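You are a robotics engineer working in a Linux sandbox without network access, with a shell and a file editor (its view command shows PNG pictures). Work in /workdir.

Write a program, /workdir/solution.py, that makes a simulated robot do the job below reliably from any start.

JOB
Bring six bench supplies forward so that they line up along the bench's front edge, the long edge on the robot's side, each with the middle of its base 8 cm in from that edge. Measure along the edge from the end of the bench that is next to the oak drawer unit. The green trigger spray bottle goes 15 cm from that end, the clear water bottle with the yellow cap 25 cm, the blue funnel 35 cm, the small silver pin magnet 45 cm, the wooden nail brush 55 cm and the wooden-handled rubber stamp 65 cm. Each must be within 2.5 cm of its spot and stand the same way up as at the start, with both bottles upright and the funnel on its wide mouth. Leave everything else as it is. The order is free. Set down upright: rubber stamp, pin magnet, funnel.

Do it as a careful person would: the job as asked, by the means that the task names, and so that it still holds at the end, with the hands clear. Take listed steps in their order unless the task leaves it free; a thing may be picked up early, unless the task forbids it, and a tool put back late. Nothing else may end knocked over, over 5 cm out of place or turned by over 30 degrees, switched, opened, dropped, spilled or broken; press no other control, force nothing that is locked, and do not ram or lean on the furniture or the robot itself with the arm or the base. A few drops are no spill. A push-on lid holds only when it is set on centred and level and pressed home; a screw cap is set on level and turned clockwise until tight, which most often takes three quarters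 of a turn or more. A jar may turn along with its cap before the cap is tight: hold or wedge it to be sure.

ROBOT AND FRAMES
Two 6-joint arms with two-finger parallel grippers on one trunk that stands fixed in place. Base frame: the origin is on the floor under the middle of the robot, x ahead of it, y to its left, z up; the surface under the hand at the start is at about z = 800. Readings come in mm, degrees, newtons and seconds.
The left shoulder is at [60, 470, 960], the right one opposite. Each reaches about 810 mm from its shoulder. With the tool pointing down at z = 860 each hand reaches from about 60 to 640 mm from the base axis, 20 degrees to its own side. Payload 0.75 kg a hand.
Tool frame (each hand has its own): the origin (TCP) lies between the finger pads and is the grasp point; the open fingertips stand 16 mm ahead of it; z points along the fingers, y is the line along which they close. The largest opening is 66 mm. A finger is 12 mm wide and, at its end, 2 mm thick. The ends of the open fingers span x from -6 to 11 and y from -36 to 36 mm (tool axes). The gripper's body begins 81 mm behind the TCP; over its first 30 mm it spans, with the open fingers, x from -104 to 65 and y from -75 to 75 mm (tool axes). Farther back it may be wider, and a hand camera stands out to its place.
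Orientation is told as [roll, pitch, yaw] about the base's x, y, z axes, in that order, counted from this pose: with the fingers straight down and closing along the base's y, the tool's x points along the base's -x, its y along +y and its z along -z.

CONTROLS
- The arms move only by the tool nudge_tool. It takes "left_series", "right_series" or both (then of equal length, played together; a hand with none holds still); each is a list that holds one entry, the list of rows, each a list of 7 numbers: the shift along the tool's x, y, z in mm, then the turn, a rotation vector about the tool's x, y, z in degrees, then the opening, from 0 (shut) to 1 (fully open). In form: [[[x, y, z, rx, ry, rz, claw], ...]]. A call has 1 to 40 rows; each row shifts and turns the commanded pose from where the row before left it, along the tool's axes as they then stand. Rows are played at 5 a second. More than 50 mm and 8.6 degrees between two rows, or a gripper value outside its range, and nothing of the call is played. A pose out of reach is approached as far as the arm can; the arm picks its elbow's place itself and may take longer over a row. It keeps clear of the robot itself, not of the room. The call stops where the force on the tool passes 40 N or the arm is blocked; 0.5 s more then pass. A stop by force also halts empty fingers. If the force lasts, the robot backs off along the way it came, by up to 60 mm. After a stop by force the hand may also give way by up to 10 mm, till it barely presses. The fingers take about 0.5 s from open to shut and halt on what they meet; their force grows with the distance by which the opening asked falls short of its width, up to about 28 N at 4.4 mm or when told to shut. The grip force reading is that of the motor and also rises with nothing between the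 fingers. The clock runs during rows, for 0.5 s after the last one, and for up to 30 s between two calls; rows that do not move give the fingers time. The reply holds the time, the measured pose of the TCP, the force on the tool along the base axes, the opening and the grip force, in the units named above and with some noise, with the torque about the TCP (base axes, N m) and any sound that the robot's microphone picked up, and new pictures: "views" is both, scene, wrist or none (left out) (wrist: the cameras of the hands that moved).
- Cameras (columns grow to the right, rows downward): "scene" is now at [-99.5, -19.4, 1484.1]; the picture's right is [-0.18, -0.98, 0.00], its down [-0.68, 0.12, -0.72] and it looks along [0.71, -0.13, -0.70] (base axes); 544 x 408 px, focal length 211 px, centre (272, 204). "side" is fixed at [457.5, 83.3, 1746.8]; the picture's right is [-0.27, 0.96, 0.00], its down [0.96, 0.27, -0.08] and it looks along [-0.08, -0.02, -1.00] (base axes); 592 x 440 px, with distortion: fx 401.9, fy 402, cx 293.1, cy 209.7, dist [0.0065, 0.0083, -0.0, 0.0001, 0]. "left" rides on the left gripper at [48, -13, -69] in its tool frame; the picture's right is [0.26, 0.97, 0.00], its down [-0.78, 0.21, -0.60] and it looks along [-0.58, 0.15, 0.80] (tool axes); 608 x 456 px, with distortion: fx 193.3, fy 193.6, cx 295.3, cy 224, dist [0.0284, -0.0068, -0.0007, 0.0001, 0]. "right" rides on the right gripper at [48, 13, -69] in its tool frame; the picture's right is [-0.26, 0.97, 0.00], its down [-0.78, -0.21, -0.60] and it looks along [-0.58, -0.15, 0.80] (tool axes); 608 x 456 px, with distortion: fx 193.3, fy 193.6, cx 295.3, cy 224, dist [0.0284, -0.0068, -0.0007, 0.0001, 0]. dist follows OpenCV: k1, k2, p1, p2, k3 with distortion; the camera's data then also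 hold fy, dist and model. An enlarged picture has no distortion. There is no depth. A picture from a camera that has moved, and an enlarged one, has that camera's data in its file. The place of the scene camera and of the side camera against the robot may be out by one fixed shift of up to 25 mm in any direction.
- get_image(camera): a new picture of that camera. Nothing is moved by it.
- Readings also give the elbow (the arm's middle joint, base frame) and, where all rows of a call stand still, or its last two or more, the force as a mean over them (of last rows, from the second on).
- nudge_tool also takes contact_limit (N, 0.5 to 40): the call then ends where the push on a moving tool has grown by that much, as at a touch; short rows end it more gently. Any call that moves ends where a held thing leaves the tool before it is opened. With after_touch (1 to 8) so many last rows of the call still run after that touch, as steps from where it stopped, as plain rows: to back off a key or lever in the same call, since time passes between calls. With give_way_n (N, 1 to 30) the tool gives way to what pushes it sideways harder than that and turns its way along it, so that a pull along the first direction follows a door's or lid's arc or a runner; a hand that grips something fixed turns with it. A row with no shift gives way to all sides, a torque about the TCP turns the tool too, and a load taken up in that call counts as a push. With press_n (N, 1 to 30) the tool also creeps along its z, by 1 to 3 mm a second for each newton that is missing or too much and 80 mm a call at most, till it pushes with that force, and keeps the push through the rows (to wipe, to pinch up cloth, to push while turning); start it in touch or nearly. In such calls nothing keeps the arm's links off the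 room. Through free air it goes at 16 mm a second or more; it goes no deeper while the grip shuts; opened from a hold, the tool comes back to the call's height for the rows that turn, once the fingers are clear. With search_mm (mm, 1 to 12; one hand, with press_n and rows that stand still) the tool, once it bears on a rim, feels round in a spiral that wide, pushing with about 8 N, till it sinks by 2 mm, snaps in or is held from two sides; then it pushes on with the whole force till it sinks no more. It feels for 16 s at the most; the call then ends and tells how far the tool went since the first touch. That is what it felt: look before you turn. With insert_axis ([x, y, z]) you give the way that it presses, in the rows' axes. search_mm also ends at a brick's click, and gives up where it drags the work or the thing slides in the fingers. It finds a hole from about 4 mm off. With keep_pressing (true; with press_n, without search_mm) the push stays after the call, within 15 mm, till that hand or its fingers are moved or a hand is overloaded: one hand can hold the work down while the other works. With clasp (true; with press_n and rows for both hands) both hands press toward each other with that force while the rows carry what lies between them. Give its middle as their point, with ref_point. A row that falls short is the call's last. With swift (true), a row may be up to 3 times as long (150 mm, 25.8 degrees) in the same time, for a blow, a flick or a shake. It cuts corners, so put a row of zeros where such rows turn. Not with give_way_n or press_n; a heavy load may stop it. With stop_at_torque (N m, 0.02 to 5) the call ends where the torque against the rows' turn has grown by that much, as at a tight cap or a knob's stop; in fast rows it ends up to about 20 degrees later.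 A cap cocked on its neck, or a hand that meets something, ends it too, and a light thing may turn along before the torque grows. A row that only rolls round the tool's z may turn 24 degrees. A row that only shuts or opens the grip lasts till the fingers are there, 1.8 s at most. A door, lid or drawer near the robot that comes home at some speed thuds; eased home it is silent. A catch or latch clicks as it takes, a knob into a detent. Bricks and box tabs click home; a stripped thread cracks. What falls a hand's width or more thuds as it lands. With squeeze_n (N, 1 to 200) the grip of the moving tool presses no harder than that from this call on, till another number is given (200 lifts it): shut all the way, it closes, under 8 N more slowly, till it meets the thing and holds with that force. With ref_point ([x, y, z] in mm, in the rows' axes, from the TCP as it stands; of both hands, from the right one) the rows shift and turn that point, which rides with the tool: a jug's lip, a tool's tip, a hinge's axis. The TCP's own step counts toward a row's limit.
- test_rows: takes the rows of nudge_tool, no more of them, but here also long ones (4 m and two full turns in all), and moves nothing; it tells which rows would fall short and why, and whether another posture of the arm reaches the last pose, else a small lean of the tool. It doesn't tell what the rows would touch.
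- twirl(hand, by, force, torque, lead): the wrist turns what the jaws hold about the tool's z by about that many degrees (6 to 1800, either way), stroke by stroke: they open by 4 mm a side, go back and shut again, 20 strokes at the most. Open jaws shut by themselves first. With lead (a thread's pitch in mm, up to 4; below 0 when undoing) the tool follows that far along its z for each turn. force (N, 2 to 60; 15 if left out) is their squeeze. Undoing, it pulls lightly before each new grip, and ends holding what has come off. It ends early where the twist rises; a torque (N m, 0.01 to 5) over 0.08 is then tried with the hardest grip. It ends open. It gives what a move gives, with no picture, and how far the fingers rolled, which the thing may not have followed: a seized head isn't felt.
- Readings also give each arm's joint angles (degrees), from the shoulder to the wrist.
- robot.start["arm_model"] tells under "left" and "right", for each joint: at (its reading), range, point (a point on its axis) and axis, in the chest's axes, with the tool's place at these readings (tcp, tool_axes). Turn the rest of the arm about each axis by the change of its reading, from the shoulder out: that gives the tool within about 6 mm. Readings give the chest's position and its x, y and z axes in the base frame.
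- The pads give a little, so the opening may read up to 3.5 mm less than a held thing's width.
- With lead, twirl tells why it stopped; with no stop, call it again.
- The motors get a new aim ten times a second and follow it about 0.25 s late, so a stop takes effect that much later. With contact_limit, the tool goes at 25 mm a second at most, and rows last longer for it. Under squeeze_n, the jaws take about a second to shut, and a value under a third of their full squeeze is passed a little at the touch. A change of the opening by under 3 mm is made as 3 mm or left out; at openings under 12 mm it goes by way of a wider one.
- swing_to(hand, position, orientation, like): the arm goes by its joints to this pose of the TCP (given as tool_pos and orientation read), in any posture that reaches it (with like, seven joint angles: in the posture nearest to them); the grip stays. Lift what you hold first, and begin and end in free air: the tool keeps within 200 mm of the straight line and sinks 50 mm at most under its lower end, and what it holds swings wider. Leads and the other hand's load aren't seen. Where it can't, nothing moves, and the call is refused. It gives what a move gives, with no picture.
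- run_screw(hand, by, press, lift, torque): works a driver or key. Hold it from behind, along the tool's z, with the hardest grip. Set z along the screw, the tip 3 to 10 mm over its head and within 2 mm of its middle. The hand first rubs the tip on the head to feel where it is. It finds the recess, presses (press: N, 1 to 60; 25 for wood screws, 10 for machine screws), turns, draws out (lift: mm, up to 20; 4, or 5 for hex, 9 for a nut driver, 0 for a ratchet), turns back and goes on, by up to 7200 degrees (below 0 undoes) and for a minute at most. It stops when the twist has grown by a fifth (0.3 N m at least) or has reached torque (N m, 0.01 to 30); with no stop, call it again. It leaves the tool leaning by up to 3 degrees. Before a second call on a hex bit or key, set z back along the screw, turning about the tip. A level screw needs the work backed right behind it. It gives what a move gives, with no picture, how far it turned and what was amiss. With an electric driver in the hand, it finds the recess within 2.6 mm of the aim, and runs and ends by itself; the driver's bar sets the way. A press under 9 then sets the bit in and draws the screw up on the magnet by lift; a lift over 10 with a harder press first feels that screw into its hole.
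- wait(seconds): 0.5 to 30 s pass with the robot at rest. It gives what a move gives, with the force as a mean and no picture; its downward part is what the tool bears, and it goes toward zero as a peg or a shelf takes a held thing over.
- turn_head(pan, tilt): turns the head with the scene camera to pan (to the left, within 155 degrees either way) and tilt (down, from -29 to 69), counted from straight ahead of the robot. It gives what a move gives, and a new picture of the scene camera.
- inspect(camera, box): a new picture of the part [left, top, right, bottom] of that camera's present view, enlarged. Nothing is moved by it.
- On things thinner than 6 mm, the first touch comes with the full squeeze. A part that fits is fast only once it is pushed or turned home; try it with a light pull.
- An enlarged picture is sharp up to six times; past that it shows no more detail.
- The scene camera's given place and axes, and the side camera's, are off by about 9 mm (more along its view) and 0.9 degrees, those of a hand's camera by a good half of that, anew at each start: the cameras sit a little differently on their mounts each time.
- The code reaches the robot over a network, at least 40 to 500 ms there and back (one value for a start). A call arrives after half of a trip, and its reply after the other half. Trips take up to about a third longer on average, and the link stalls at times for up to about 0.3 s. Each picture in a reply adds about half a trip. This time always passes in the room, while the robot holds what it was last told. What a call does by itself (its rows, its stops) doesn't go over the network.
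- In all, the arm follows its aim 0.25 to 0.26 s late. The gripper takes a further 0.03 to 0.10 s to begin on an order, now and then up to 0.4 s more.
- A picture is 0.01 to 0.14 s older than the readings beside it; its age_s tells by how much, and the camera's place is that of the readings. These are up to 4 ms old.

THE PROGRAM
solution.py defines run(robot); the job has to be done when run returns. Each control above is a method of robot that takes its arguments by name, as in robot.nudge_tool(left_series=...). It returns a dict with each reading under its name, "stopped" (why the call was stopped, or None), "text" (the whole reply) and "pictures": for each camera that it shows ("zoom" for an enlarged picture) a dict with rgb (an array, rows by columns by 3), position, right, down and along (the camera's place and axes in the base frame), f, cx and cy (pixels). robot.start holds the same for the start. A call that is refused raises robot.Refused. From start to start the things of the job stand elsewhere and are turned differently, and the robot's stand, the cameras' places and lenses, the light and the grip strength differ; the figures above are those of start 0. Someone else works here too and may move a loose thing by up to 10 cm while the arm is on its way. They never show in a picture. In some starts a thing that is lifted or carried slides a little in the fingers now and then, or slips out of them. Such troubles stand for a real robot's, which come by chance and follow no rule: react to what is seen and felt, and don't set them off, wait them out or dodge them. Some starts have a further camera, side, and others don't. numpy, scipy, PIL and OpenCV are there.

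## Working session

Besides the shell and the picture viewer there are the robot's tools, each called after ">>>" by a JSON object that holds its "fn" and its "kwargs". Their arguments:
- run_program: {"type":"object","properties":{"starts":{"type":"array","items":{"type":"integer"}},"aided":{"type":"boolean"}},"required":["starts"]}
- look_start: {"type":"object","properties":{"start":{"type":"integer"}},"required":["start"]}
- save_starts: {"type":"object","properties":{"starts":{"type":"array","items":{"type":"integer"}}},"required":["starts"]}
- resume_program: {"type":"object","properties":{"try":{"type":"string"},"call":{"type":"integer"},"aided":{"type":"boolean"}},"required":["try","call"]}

Start 0 reads:
time: 0.0
left_tool_pos: [304.4, 181.6, 1076.6]
left_orientation: [0.5, 0.4, -0.1]
left_wrist_force: [-1.1, 0.3, -0.3]
left_wrist_torque: [-0.02, -0.03, 0.0]
left_width: 66.1
left_grip_force: 0.0
left_joint angles: [49.7, 4.1, 0.0, 81.7, 0.0, 94.9, 49.6]
left_elbow: [112.0, 407.9, 1255.0]
right_tool_pos: [347.2, -68.5, 1017.0]
right_orientation: [-0.6, 0.4, 0.1]
right_wrist_force: [0.3, 0.0, -0.7]
right_wrist_torque: [0.01, 0.0, 0.01]
right_width: 66.1
right_grip_force: 0.0
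right_joint angles: [54.5, 29.0, 0.0, 56.6, 0.0, 95.2, 54.3]
right_elbow: [175.0, -309.1, 1194.1]
chest position: [-0.2, 0.0, 959.9]
chest axes: [[1.0, -0.0002, 0.0], [0.0002, 1.0, 0.0], [0.0, 0.0, 1.0]]
head pan, tilt: [-10.3, 44.1]
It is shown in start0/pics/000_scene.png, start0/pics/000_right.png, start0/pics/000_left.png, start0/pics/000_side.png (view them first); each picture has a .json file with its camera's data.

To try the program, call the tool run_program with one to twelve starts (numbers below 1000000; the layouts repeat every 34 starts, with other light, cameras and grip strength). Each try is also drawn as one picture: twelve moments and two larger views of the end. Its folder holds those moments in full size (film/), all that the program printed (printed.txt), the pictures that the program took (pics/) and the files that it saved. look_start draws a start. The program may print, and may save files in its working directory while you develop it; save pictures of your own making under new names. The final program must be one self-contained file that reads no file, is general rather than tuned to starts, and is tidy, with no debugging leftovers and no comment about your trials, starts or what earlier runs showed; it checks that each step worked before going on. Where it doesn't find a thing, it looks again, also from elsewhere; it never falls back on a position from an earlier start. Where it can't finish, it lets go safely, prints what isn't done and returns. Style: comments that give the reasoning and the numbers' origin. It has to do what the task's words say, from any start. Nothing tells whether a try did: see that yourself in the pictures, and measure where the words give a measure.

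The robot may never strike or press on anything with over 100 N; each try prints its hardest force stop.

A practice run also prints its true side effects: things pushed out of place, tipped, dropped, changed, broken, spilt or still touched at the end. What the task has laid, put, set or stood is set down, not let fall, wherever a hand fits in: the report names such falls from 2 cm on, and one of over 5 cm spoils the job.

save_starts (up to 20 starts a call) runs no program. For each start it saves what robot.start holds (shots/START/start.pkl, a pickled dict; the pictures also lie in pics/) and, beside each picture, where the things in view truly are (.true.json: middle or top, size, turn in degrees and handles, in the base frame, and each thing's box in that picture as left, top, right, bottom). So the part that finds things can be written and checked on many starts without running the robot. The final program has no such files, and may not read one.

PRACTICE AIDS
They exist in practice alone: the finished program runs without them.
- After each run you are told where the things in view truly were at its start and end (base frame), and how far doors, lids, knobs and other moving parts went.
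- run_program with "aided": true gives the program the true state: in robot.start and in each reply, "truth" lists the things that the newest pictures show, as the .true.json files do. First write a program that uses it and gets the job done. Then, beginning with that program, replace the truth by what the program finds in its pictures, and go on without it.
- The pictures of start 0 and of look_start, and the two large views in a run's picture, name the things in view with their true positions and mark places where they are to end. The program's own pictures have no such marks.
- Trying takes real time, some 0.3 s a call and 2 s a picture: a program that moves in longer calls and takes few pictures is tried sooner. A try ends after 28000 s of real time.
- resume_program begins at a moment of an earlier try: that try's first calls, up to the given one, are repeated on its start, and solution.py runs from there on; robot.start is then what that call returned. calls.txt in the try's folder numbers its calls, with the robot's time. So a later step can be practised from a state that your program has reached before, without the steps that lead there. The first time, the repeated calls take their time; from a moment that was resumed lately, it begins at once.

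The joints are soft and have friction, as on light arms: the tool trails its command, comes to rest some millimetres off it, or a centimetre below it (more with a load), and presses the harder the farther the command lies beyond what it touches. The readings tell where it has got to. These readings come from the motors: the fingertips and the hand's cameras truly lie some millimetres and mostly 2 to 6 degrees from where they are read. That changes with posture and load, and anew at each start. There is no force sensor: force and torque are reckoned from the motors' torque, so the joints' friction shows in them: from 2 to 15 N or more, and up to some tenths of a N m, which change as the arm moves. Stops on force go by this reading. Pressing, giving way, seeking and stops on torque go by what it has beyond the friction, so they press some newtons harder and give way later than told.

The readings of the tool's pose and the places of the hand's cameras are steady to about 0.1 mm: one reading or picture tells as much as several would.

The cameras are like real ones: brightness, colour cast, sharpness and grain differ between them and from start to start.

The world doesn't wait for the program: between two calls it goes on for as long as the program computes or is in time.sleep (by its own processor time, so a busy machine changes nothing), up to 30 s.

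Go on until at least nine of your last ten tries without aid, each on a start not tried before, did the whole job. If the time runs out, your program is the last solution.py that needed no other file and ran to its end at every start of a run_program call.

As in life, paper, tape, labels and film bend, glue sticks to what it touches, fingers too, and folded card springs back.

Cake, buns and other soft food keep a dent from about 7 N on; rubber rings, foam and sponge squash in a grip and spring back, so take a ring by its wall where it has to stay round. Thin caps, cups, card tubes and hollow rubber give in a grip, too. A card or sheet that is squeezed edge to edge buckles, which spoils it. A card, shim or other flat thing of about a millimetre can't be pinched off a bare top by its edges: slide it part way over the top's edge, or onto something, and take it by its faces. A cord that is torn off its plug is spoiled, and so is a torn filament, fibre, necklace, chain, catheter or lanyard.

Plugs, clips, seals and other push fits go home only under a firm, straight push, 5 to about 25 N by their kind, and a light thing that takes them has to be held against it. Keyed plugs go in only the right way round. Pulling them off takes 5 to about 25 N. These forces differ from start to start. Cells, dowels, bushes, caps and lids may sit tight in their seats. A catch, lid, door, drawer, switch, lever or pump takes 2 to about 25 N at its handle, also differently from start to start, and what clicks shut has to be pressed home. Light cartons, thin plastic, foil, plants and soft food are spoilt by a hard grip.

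```bash
cd /workdir; ls -laR . | head -50; cat start0/pics/*.json; nproc; free -g; python3 -c "import cv2, scipy, numpy; print(cv2.__version__, scipy.__version__, numpy.__version__)"; python3 --version; pip list 2>/dev/null
```

```text
.:
total 16
drwxr-xr-x  4 agent agent 4096 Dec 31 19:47 .
drwxr-xr-x 22 root  root  4096 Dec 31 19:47 ..
drwxr-xr-x  2 agent agent 4096 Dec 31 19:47 pics
drwxr-xr-x  3 agent agent 4096 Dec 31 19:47 start0

./pics:
total 8
drwxr-xr-x 2 agent agent 4096 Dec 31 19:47 .
drwxr-xr-x 4 agent agent 4096 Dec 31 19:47 ..

./start0:
total 12
drwxr-xr-x 3 agent agent 4096 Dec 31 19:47 .
drwxr-xr-x 4 agent agent 4096 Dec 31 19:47 ..
drwxr-xr-x 2 agent agent 4096 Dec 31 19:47 pics

./start0/pics:
total 1520
drwxr-xr-x 2 agent agent   4096 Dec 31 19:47 .
drwxr-xr-x 3 agent agent   4096 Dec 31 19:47 ..
-rw-r--r-- 1 agent agent    273 Jan  1  1970 000_left.json
-rw-r--r-- 1 agent agent 396674 Jan  1  1970 000_left.png
-rw-r--r-- 1 agent agent    277 Jan  1  1970 000_right.json
-rw-r--r-- 1 agent agent 384252 Jan  1  1970 000_right.png
-rw-r--r-- 1 agent agent    193 Jan  1  1970 000_scene.json
-rw-r--r-- 1 agent agent 322621 Jan  1  1970 000_scene.png
-rw-r--r-- 1 agent agent    269 Jan  1  1970 000_side.json
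-rw-r--r-- 1 agent agent 425679 Jan  1  1970 000_side.png
{"position": [256.9, 169.0, 1148.7], "right": [-0.2535, 0.9673, 0.0105], "down": [0.78, 0.1978, 0.5937], "along": [0.5722, 0.1587, -0.8046], "f": 193.3, "cx": 295.3, "cy": 224.0, "fy": 193.6, "dist": [0.0284, -0.0068, -0.0007, 0.0001, 0], "model": "radial", "age_s": 0.024}{"position": [300.4, -56.1, 1087.5], "right": [0.2551, 0.9668, -0.0123], "down": [0.7792, -0.1981, 0.5946], "along": [0.5725, -0.1614, -0.8038], "f": 193.3, "cx": 295.3, "cy": 224.0, "fy": 193.6, "dist": [0.0284, -0.0068, -0.0007, 0.0001, 0], "model": "radial", "age_s": 0.028}{"position": [-99.5, -19.4, 1484.1], "right": [-0.1783, -0.984, 0.0], "down": [-0.6843, 0.124, -0.7185], "along": [0.707, -0.1281, -0.6955], "f": 210.8, "cx": 272.0, "cy": 204.0, "age_s": 0.04}{"position": [457.5, 83.3, 1746.8], "right": [-0.2739, 0.9618, 0.0], "down": [0.9586, 0.273, -0.0812], "along": [-0.0781, -0.0222, -0.9967], "f": 401.9, "cx": 293.1, "cy": 209.7, "fy": 402.0, "dist": [0.0065, 0.0083, -0.0, 0.0001, 0], "model": "radial", "age_s": 0.027}2
               total        used        free      shared  buff/cache   available
Mem:               3           0           3           0           0           3
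Swap:              0           0           0
4.12.0 1.16.1 2.3.5
Python 3.13.15
```

View /workdir/start0/pics/000_scene.png

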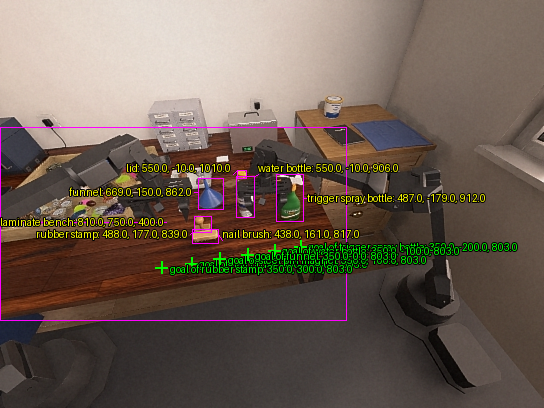

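View /workdir/start0/pics/000_right.png

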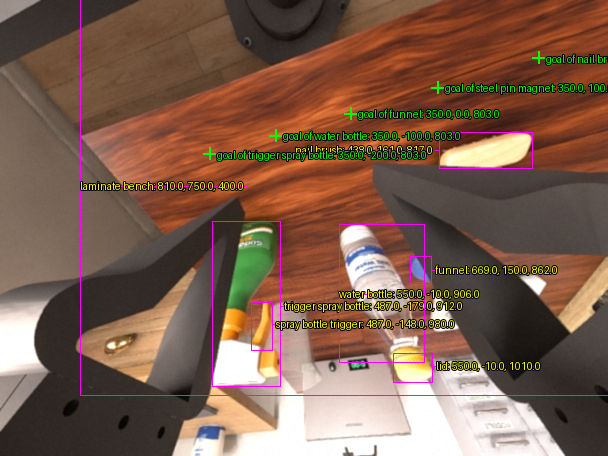

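View /workdir/start0/pics/000_left.png

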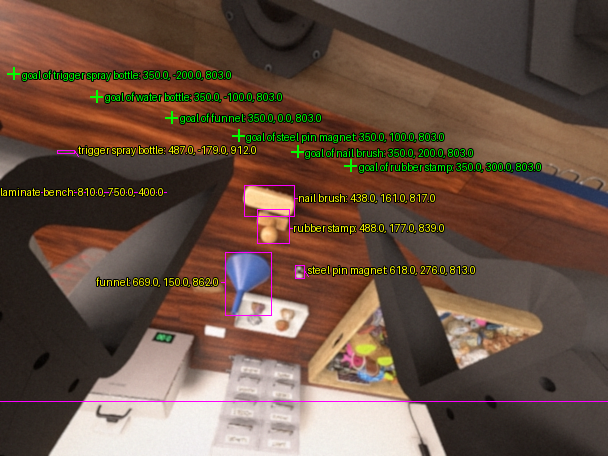

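View /workdir/start0/pics/000_side.png

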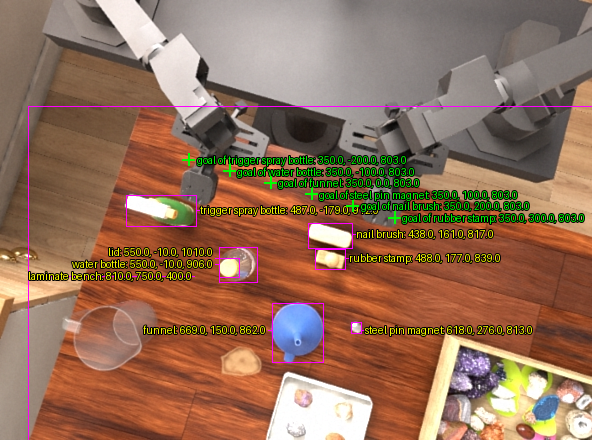

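>>> {"fn": "save_starts", "kwargs": {"starts": [0,1,2,3,4,5,6,7,8,9,10,11,12,13,14,15,16,17,18,19]}}

```text
shots/0: start.pkl, pics/000_scene.true.json, pics/000_right.true.json, pics/000_left.true.json, pics/000_side.true.json
shots/1: start.pkl, pics/000_scene.true.json, pics/000_right.true.json, pics/000_left.true.json, pics/000_side.true.json
shots/2: start.pkl, pics/000_scene.true.json, pics/000_right.true.json, pics/000_left.true.json, pics/000_side.true.json
shots/3: start.pkl, pics/000_scene.true.json, pics/000_right.true.json, pics/000_left.true.json, pics/000_side.true.json
shots/4: start.pkl, pics/000_scene.true.json, pics/000_right.true.json, pics/000_left.true.json, pics/000_side.true.json
shots/5: start.pkl, pics/000_scene.true.json, pics/000_right.true.json, pics/000_left.true.json, pics/000_side.true.json
shots/6: start.pkl, pics/000_scene.true.json, pics/000_right.true.json, pics/000_left.true.json, pics/000_side.true.json
shots/7: start.pkl, pics/000_scene.true.json, pics/000_right.true.json, pics/000_left.true.json, pics/000_side.true.json
shots/8: start.pkl, pics/000_scene.true.json, pics/000_right.true.json, pics/000_left.true.json, pics/000_side.true.json
shots/9: start.pkl, pics/000_scene.true.json, pics/000_right.true.json, pics/000_left.true.json, pics/000_side.true.json
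shots/10: start.pkl, pics/000_scene.true.json, pics/000_right.true.json, pics/000_left.true.json, pics/000_side.true.json
shots/11: start.pkl, pics/000_scene.true.json, pics/000_right.true.json, pics/000_left.true.json, pics/000_side.true.json
shots/12: start.pkl, pics/000_scene.true.json, pics/000_right.true.json, pics/000_left.true.json, pics/000_side.true.json
shots/13: start.pkl, pics/000_scene.true.json, pics/000_right.true.json, pics/000_left.true.json, pics/000_side.true.json
shots/14: start.pkl, pics/000_scene.true.json, pics/000_right.true.json, pics/000_left.true.json, pics/000_side.true.json
shots/15: start.pkl, pics/000_scene.true.json, pics/000_right.true.json, pics/000_left.true.json, pics/000_side.true.json
shots/16: start.pkl, pics/000_scene.true.json, pics/000_right.true.json, pics/000_left.true.json, pics/000_side.true.json
shots/17: start.pkl, pics/000_scene.true.json, pics/000_right.true.json, pics/000_left.true.json, pics/000_side.true.json
shots/18: start.pkl, pics/000_scene.true.json, pics/000_right.true.json, pics/000_left.true.json, pics/000_side.true.json
shots/19: start.pkl, pics/000_scene.true.json, pics/000_right.true.json, pics/000_left.true.json, pics/000_side.true.json
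```

>>> {"fn": "save_starts", "kwargs": {"starts": [20,21,22,23,24,25,26,27,28,29,30,31,32,33,34,35,36,37,38,39]}}

```text
shots/20: start.pkl, pics/000_scene.true.json, pics/000_right.true.json, pics/000_left.true.json, pics/000_side.true.json
shots/21: start.pkl, pics/000_scene.true.json, pics/000_right.true.json, pics/000_left.true.json, pics/000_side.true.json
shots/22: start.pkl, pics/000_scene.true.json, pics/000_right.true.json, pics/000_left.true.json, pics/000_side.true.json
shots/23: start.pkl, pics/000_scene.true.json, pics/000_right.true.json, pics/000_left.true.json, pics/000_side.true.json
shots/24: start.pkl, pics/000_scene.true.json, pics/000_right.true.json, pics/000_left.true.json, pics/000_side.true.json
shots/25: start.pkl, pics/000_scene.true.json, pics/000_right.true.json, pics/000_left.true.json, pics/000_side.true.json
shots/26: start.pkl, pics/000_scene.true.json, pics/000_right.true.json, pics/000_left.true.json, pics/000_side.true.json
shots/27: start.pkl, pics/000_scene.true.json, pics/000_right.true.json, pics/000_left.true.json, pics/000_side.true.json
shots/28: start.pkl, pics/000_scene.true.json, pics/000_right.true.json, pics/000_left.true.json, pics/000_side.true.json
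shots/29: start.pkl, pics/000_scene.true.json, pics/000_right.true.json, pics/000_left.true.json, pics/000_side.true.json
shots/30: start.pkl, pics/000_scene.true.json, pics/000_right.true.json, pics/000_left.true.json, pics/000_side.true.json
shots/31: start.pkl, pics/000_scene.true.json, pics/000_right.true.json, pics/000_left.true.json, pics/000_side.true.json
shots/32: start.pkl, pics/000_scene.true.json, pics/000_right.true.json, pics/000_left.true.json, pics/000_side.true.json
shots/33: start.pkl, pics/000_scene.true.json, pics/000_right.true.json, pics/000_left.true.json, pics/000_side.true.json
shots/34: start.pkl, pics/000_scene.true.json, pics/000_right.true.json, pics/000_left.true.json, pics/000_side.true.json
shots/35: start.pkl, pics/000_scene.true.json, pics/000_right.true.json, pics/000_left.true.json, pics/000_side.true.json
shots/36: start.pkl, pics/000_scene.true.json, pics/000_right.true.json, pics/000_left.true.json, pics/000_side.true.json
shots/37: start.pkl, pics/000_scene.true.json, pics/000_right.true.json, pics/000_left.true.json, pics/000_side.true.json
shots/38: start.pkl, pics/000_scene.true.json, pics/000_right.true.json, pics/000_left.true.json, pics/000_side.true.json
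shots/39: start.pkl, pics/000_scene.true.json, pics/000_right.true.json, pics/000_left.true.json, pics/000_side.true.json
```

```bash
cd /workdir; ls shots/0 shots/0/pics; python3 -c "
import json
for c in ['scene','side','left']:
    d=json.load(open(f'shots/0/pics/000_{c}.true.json'))
    print(c); print(json.dumps(d)[:4000])
import pickle
s=pickle.load(open('shots/0/start.pkl','rb'))
for k,v in s.items():
    if k=='pictures':
        for c,p in v.items(): print(c,{a:(b if a!='rgb' else b.shape) for a,b in p.items()})
    else: print(k,':',v)
"
```

```text
shots/0:
pics
start.pkl

shots/0/pics:
000_left.json
000_left.png
000_left.true.json
000_right.json
000_right.png
000_right.true.json
000_scene.json
000_scene.png
000_scene.true.json
000_side.json
000_side.png
000_side.true.json
scene
{"time_s": 0.0, "things": [{"name": "nail brush", "centre": [438.0, 161.0, 817.0], "size": [95.0, 36.0, 34.0], "yaw": -90.0, "tilt": 0, "foot_top_z": [800.0, 834.0], "box": [192, 229, 218, 243]}, {"name": "laminate bench", "centre": [810.0, 750.0, 400.0], "size": [2200.0, 1080.0, 800.0], "yaw": -90.0, "tilt": 0, "foot_top_z": [0.0, 800.0], "box": [0, 127, 346, 320]}, {"name": "rubber stamp", "centre": [488.0, 177.0, 839.0], "size": [62.0, 32.0, 78.0], "yaw": -90.0, "tilt": 0, "foot_top_z": [800.0, 878.0], "handles": [[488.0, 177.0, 861.0]], "box": [194, 216, 211, 232]}, {"name": "steel pin magnet", "centre": [618.0, 276.0, 813.0], "size": [22.0, 22.0, 26.0], "yaw": 164.0, "tilt": 0, "foot_top_z": [800.0, 826.0]}, {"name": "trigger spray bottle", "centre": [487.0, -179.0, 912.0], "size": [99.0, 52.0, 225.0], "yaw": -90.0, "tilt": 0, "foot_top_z": [800.0, 1025.0], "box": [276, 174, 303, 221]}, {"name": "water bottle", "centre": [550.0, -10.0, 906.0], "size": [64.0, 64.0, 213.0], "yaw":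 -90.0, "tilt": 0, "foot_top_z": [800.0, 1013.0], "box": [236, 176, 254, 217]}, {"name": "funnel", "centre": [669.0, 150.0, 862.0], "size": [135.0, 115.0, 125.0], "yaw": 0.0, "tilt": 0, "foot_top_z": [800.0, 925.0], "box": [198, 178, 223, 209]}, {"name": "spray bottle trigger", "centre": [487.0, -148.0, 980.0], "handles": [[487.0, -141.0, 975.0]], "moves": "turns", "axis": [-1.0, 0.0, 0.0], "pivot": [487.0, -152.0, 1003.0], "now": -0.0, "shut_open": [0.0, 20.0]}, {"name": "lid", "centre": [550.0, -10.0, 1010.0], "size": [32.0, 32.0, 13.0], "yaw": -90.0, "tilt": 0, "foot_top_z": [1003.0, 1016.0], "box": [237, 170, 246, 178]}]}
side
{"time_s": 0.0, "things": [{"name": "nail brush", "centre": [438.0, 161.0, 817.0], "size": [95.0, 36.0, 34.0], "yaw": -90.0, "tilt": 0, "foot_top_z": [800.0, 834.0], "box": [308, 223, 352, 248]}, {"name": "laminate bench", "centre": [810.0, 750.0, 400.0], "size": [2200.0, 1080.0, 800.0], "yaw": -90.0, "tilt": 0, "foot_top_z": [0.0, 800.0], "box": [28, 106, 606, 444]}, {"name": "rubber stamp", "centre": [488.0, 177.0, 839.0], "size": [62.0, 32.0, 78.0], "yaw": -90.0, "tilt": 0, "foot_top_z": [800.0, 878.0], "handles": [[488.0, 177.0, 861.0]], "box": [315, 249, 345, 269]}, {"name": "steel pin magnet", "centre": [618.0, 276.0, 813.0], "size": [22.0, 22.0, 26.0], "yaw": 164.0, "tilt": 0, "foot_top_z": [800.0, 826.0], "box": [351, 322, 361, 333]}, {"name": "trigger spray bottle", "centre": [487.0, -179.0, 912.0], "size": [99.0, 52.0, 225.0], "yaw": -90.0, "tilt": 0, "foot_top_z": [800.0, 1025.0], "box": [126, 195, 196, 226]}, {"name": "water bottle", "centre": [550.0, -10.0, 906.0], "size": [64.0, 64.0, 213.0], "yaw": -90.0, "tilt": 0, "foot_top_z": [800.0, 1013.0], "box": [219, 247, 257, 282]}, {"name": "funnel", "centre": [669.0, 150.0, 862.0], "size":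 [135.0, 115.0, 125.0], "yaw": 0.0, "tilt": 0, "foot_top_z": [800.0, 925.0], "box": [272, 303, 323, 362]}, {"name": "spray bottle trigger", "centre": [487.0, -148.0, 980.0], "handles": [[487.0, -141.0, 975.0]], "moves": "turns", "axis": [-1.0, 0.0, 0.0], "pivot": [487.0, -152.0, 1003.0], "now": -0.0, "shut_open": [0.0, 20.0]}, {"name": "lid", "centre": [550.0, -10.0, 1010.0], "size": [32.0, 32.0, 13.0], "yaw": -90.0, "tilt": 0, "foot_top_z": [1003.0, 1016.0], "box": [219, 258, 239, 277]}]}
left
{"time_s": 0.0, "things": [{"name": "nail brush", "centre": [438.0, 161.0, 817.0], "size": [95.0, 36.0, 34.0], "yaw": -90.0, "tilt": 0, "foot_top_z": [800.0, 834.0], "box": [244, 185, 294, 216]}, {"name": "laminate bench", "centre": [810.0, 750.0, 400.0], "size": [2200.0, 1080.0, 800.0], "yaw": -90.0, "tilt": 0, "foot_top_z": [0.0, 800.0], "box": [-23, -12, 614, 401]}, {"name": "rubber stamp", "centre": [488.0, 177.0, 839.0], "size": [62.0, 32.0, 78.0], "yaw": -90.0, "tilt": 0, "foot_top_z": [800.0, 878.0], "handles": [[488.0, 177.0, 861.0]], "box": [257, 209, 289, 243]}, {"name": "steel pin magnet", "centre": [618.0, 276.0, 813.0], "size": [22.0, 22.0, 26.0], "yaw": 164.0, "tilt": 0, "foot_top_z": [800.0, 826.0], "box": [295, 265, 304, 278]}, {"name": "trigger spray bottle", "centre": [487.0, -179.0, 912.0], "size": [99.0, 52.0, 225.0], "yaw": -90.0, "tilt": 0, "foot_top_z": [800.0, 1025.0], "box": [57, 150, 74, 153]}, {"name": "water bottle", "centre": [550.0, -10.0, 906.0], "size": [64.0, 64.0, 213.0], "yaw": -90.0, "tilt": 0, "foot_top_z": [800.0, 1013.0]}, {"name": "funnel", "centre": [669.0, 150.0, 862.0], "size": [135.0, 115.0, 125.0], "yaw": 0.0, "tilt": 0, "foot_top_z": [800.0, 925.0], "box": [225, 252, 271, 315]}, {"name": "spray bottle trigger", "centre": [487.0, -148.0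, 980.0], "handles": [[487.0, -141.0, 975.0]], "moves": "turns", "axis": [-1.0, 0.0, 0.0], "pivot": [487.0, -152.0, 1003.0], "now": -0.0, "shut_open": [0.0, 20.0]}, {"name": "lid", "centre": [550.0, -10.0, 1010.0], "size": [32.0, 32.0, 13.0], "yaw": -90.0, "tilt": 0, "foot_top_z": [1003.0, 1016.0]}]}
stopped : None
text : time: 0.0
left_tool_pos: [304.4, 181.6, 1076.6]
left_orientation: [0.5, 0.4, -0.1]
left_wrist_force: [-1.1, 0.3, -0.3]
left_wrist_torque: [-0.02, -0.03, 0.0]
left_width: 66.1
left_grip_force: 0.0
left_joint angles: [49.7, 4.1, 0.0, 81.7, 0.0, 94.9, 49.6]
left_elbow: [112.0, 407.9, 1255.0]
right_tool_pos: [347.2, -68.5, 1017.0]
right_orientation: [-0.6, 0.4, 0.1]
right_wrist_force: [0.3, 0.0, -0.7]
right_wrist_torque: [0.01, 0.0, 0.01]
right_width: 66.1
right_grip_force: 0.0
right_joint angles: [54.5, 29.0, 0.0, 56.6, 0.0, 95.2, 54.3]
right_elbow: [175.0, -309.1, 1194.1]
chest position: [-0.2, 0.0, 959.9]
chest axes: [[1.0, -0.0002, 0.0], [0.0002, 1.0, 0.0], [0.0, 0.0, 1.0]]
head pan, tilt: [-10.3, 44.1]
time : 0.0
left_tool_pos : [304.4, 181.6, 1076.6]
left_orientation : [0.5, 0.4, -0.1]
left_wrist_force : [-1.1, 0.3, -0.3]
left_wrist_torque : [-0.02, -0.03, 0.0]
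left_width : 66.1
left_grip_force : 0.0
left_joint angles : [49.7, 4.1, 0.0, 81.7, 0.0, 94.9, 49.6]
left_elbow : [112.0, 407.9, 1255.0]
right_tool_pos : [347.2, -68.5, 1017.0]
right_orientation : [-0.6, 0.4, 0.1]
right_wrist_force : [0.3, 0.0, -0.7]
right_wrist_torque : [0.01, 0.0, 0.01]
right_width : 66.1
right_grip_force : 0.0
right_joint angles : [54.5, 29.0, 0.0, 56.6, 0.0, 95.2, 54.3]
right_elbow : [175.0, -309.1, 1194.1]
chest position : [-0.2, 0.0, 959.9]
chest axes : [[1.0, -0.0002, 0.0], [0.0002, 1.0, 0.0], [0.0, 0.0, 1.0]]
head pan, tilt : [-10.3, 44.1]
scene {'position': array([ -99.5,  -19.4, 1484.1]), 'right': array([-0.1783, -0.984 ,  0.    ]), 'down': array([-0.6843,  0.124 , -0.7185]), 'along': array([ 0.707 , -0.1281, -0.6955]), 'f': 210.8, 'cx': 272.0, 'cy': 204.0, 'age_s': 0.04, 'rgb': (408, 544, 3)}
right {'position': array([ 300.4,  -56.1, 1087.5]), 'right': array([ 0.2551,  0.9668, -0.0123]), 'down': array([ 0.7792, -0.1981,  0.5946]), 'along': array([ 0.5725, -0.1614, -0.8038]), 'f': 193.3, 'cx': 295.3, 'cy': 224.0, 'fy': 193.6, 'dist': array([ 0.0284, -0.0068, -0.0007,  0.0001,  0.    ]), 'model': 'radial', 'age_s': 0.028, 'rgb': (456, 608, 3)}
left {'position': array([ 256.9,  169. , 1148.7]), 'right': array([-0.2535,  0.9673,  0.0105]), 'down': array([0.78  , 0.1978, 0.5937]), 'along': array([ 0.5722,  0.1587, -0.8046]), 'f': 193.3, 'cx': 295.3, 'cy': 224.0, 'fy': 193.6, 'dist': array([ 0.0284, -0.0068, -0.0007,  0.0001,  0.    ]), 'model': 'radial', 'age_s': 0.024, 'rgb': (456, 608, 3)}
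side {'position': array([ 457.5,   83.3, 1746.8]), 'right': array([-0.2739,  0.9618,  0.    ]), 'down': array([ 0.9586,  0.273 , -0.0812]), 'along': array([-0.0781, -0.0222, -0.9967]), 'f': 401.9, 'cx': 293.1, 'cy': 209.7, 'fy': 402.0, 'dist': array([ 0.0065,  0.0083, -0.    ,  0.0001,  0.    ]), 'model': 'radial', 'age_s': 0.027, 'rgb': (440, 592, 3)}
arm_model : {'left': {'at': [49.71, 4.11, 0.0, 81.75, 0.02, 94.85, 49.57], 'range': [[-175.0, 175.0], [-104.0, 70.0], [0.0, 0.0], [2.0, 178.0], [-175.0, 175.0], [-105.0, 126.0], [-175.0, 175.0]], 'point': [[60.0, 470.0, -48.0], [60.0, 470.0, 0.0], [60.0, 470.0, 0.0], [112.3, 408.3, 295.0], [241.3, 256.1, 309.4], [305.8, 180.1, 316.6], [305.0, 181.0, 211.9]], 'axis': [[0.0, 0.0, -1.0], [0.7627, 0.6467, 0.0], [0.0, 0.0, 0.0], [0.7627, 0.6467, 0.0], [-0.645, 0.7608, -0.0721], [0.7628, 0.6467, -0.0004], [0.0084, -0.0092, 0.9999]], 'slides': [False, False, False, False, False, False, False], 'tcp': [304.2, 181.9, 116.9], 'tool_axes': [[-1.0, 0.0016, 0.0076], [0.0017, 1.0, 0.0092], [-0.0076, 0.0092, -0.9999]]}, 'right': {'at': [54.46, 28.96, 0.0, 56.62, -0.02, 95.21, 54.33], 'range': [[-175.0, 175.0], [-104.0, 70.0], [0.0, 0.0], [2.0, 178.0], [-175.0, 175.0], [-105.0, 126.0], [-175.0, 175.0]], 'point': [[60.0, -470.0, -48.1], [60.0, -470.0, 0.0], [60.0, -470.0, 0.0], [174.7, -309.4, 233.7], [290.6, -147.2, 249.1], [348.6, -66.0, 256.8], [347.8, -67.2, 152.1]], 'axis': [[0.0, 0.0, 1.0], [-0.8137, 0.5813, 0.0], [0.0, 0.0, 0.0], [-0.8137, 0.5813, 0.0], [0.5796, 0.8112, 0.0771], [-0.8137, 0.5813, -0.0003], [-0.0077, -0.0114, -0.9999]], 'slides': [False, False, False, False, False, False, False], 'tcp': [347.1, -68.3, 57.1], 'tool_axes': [[-1.0, -0.0014, 0.0069], [-0.0015, 0.9999, -0.0113], [-0.0069, -0.0114, -0.9999]]}}
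```

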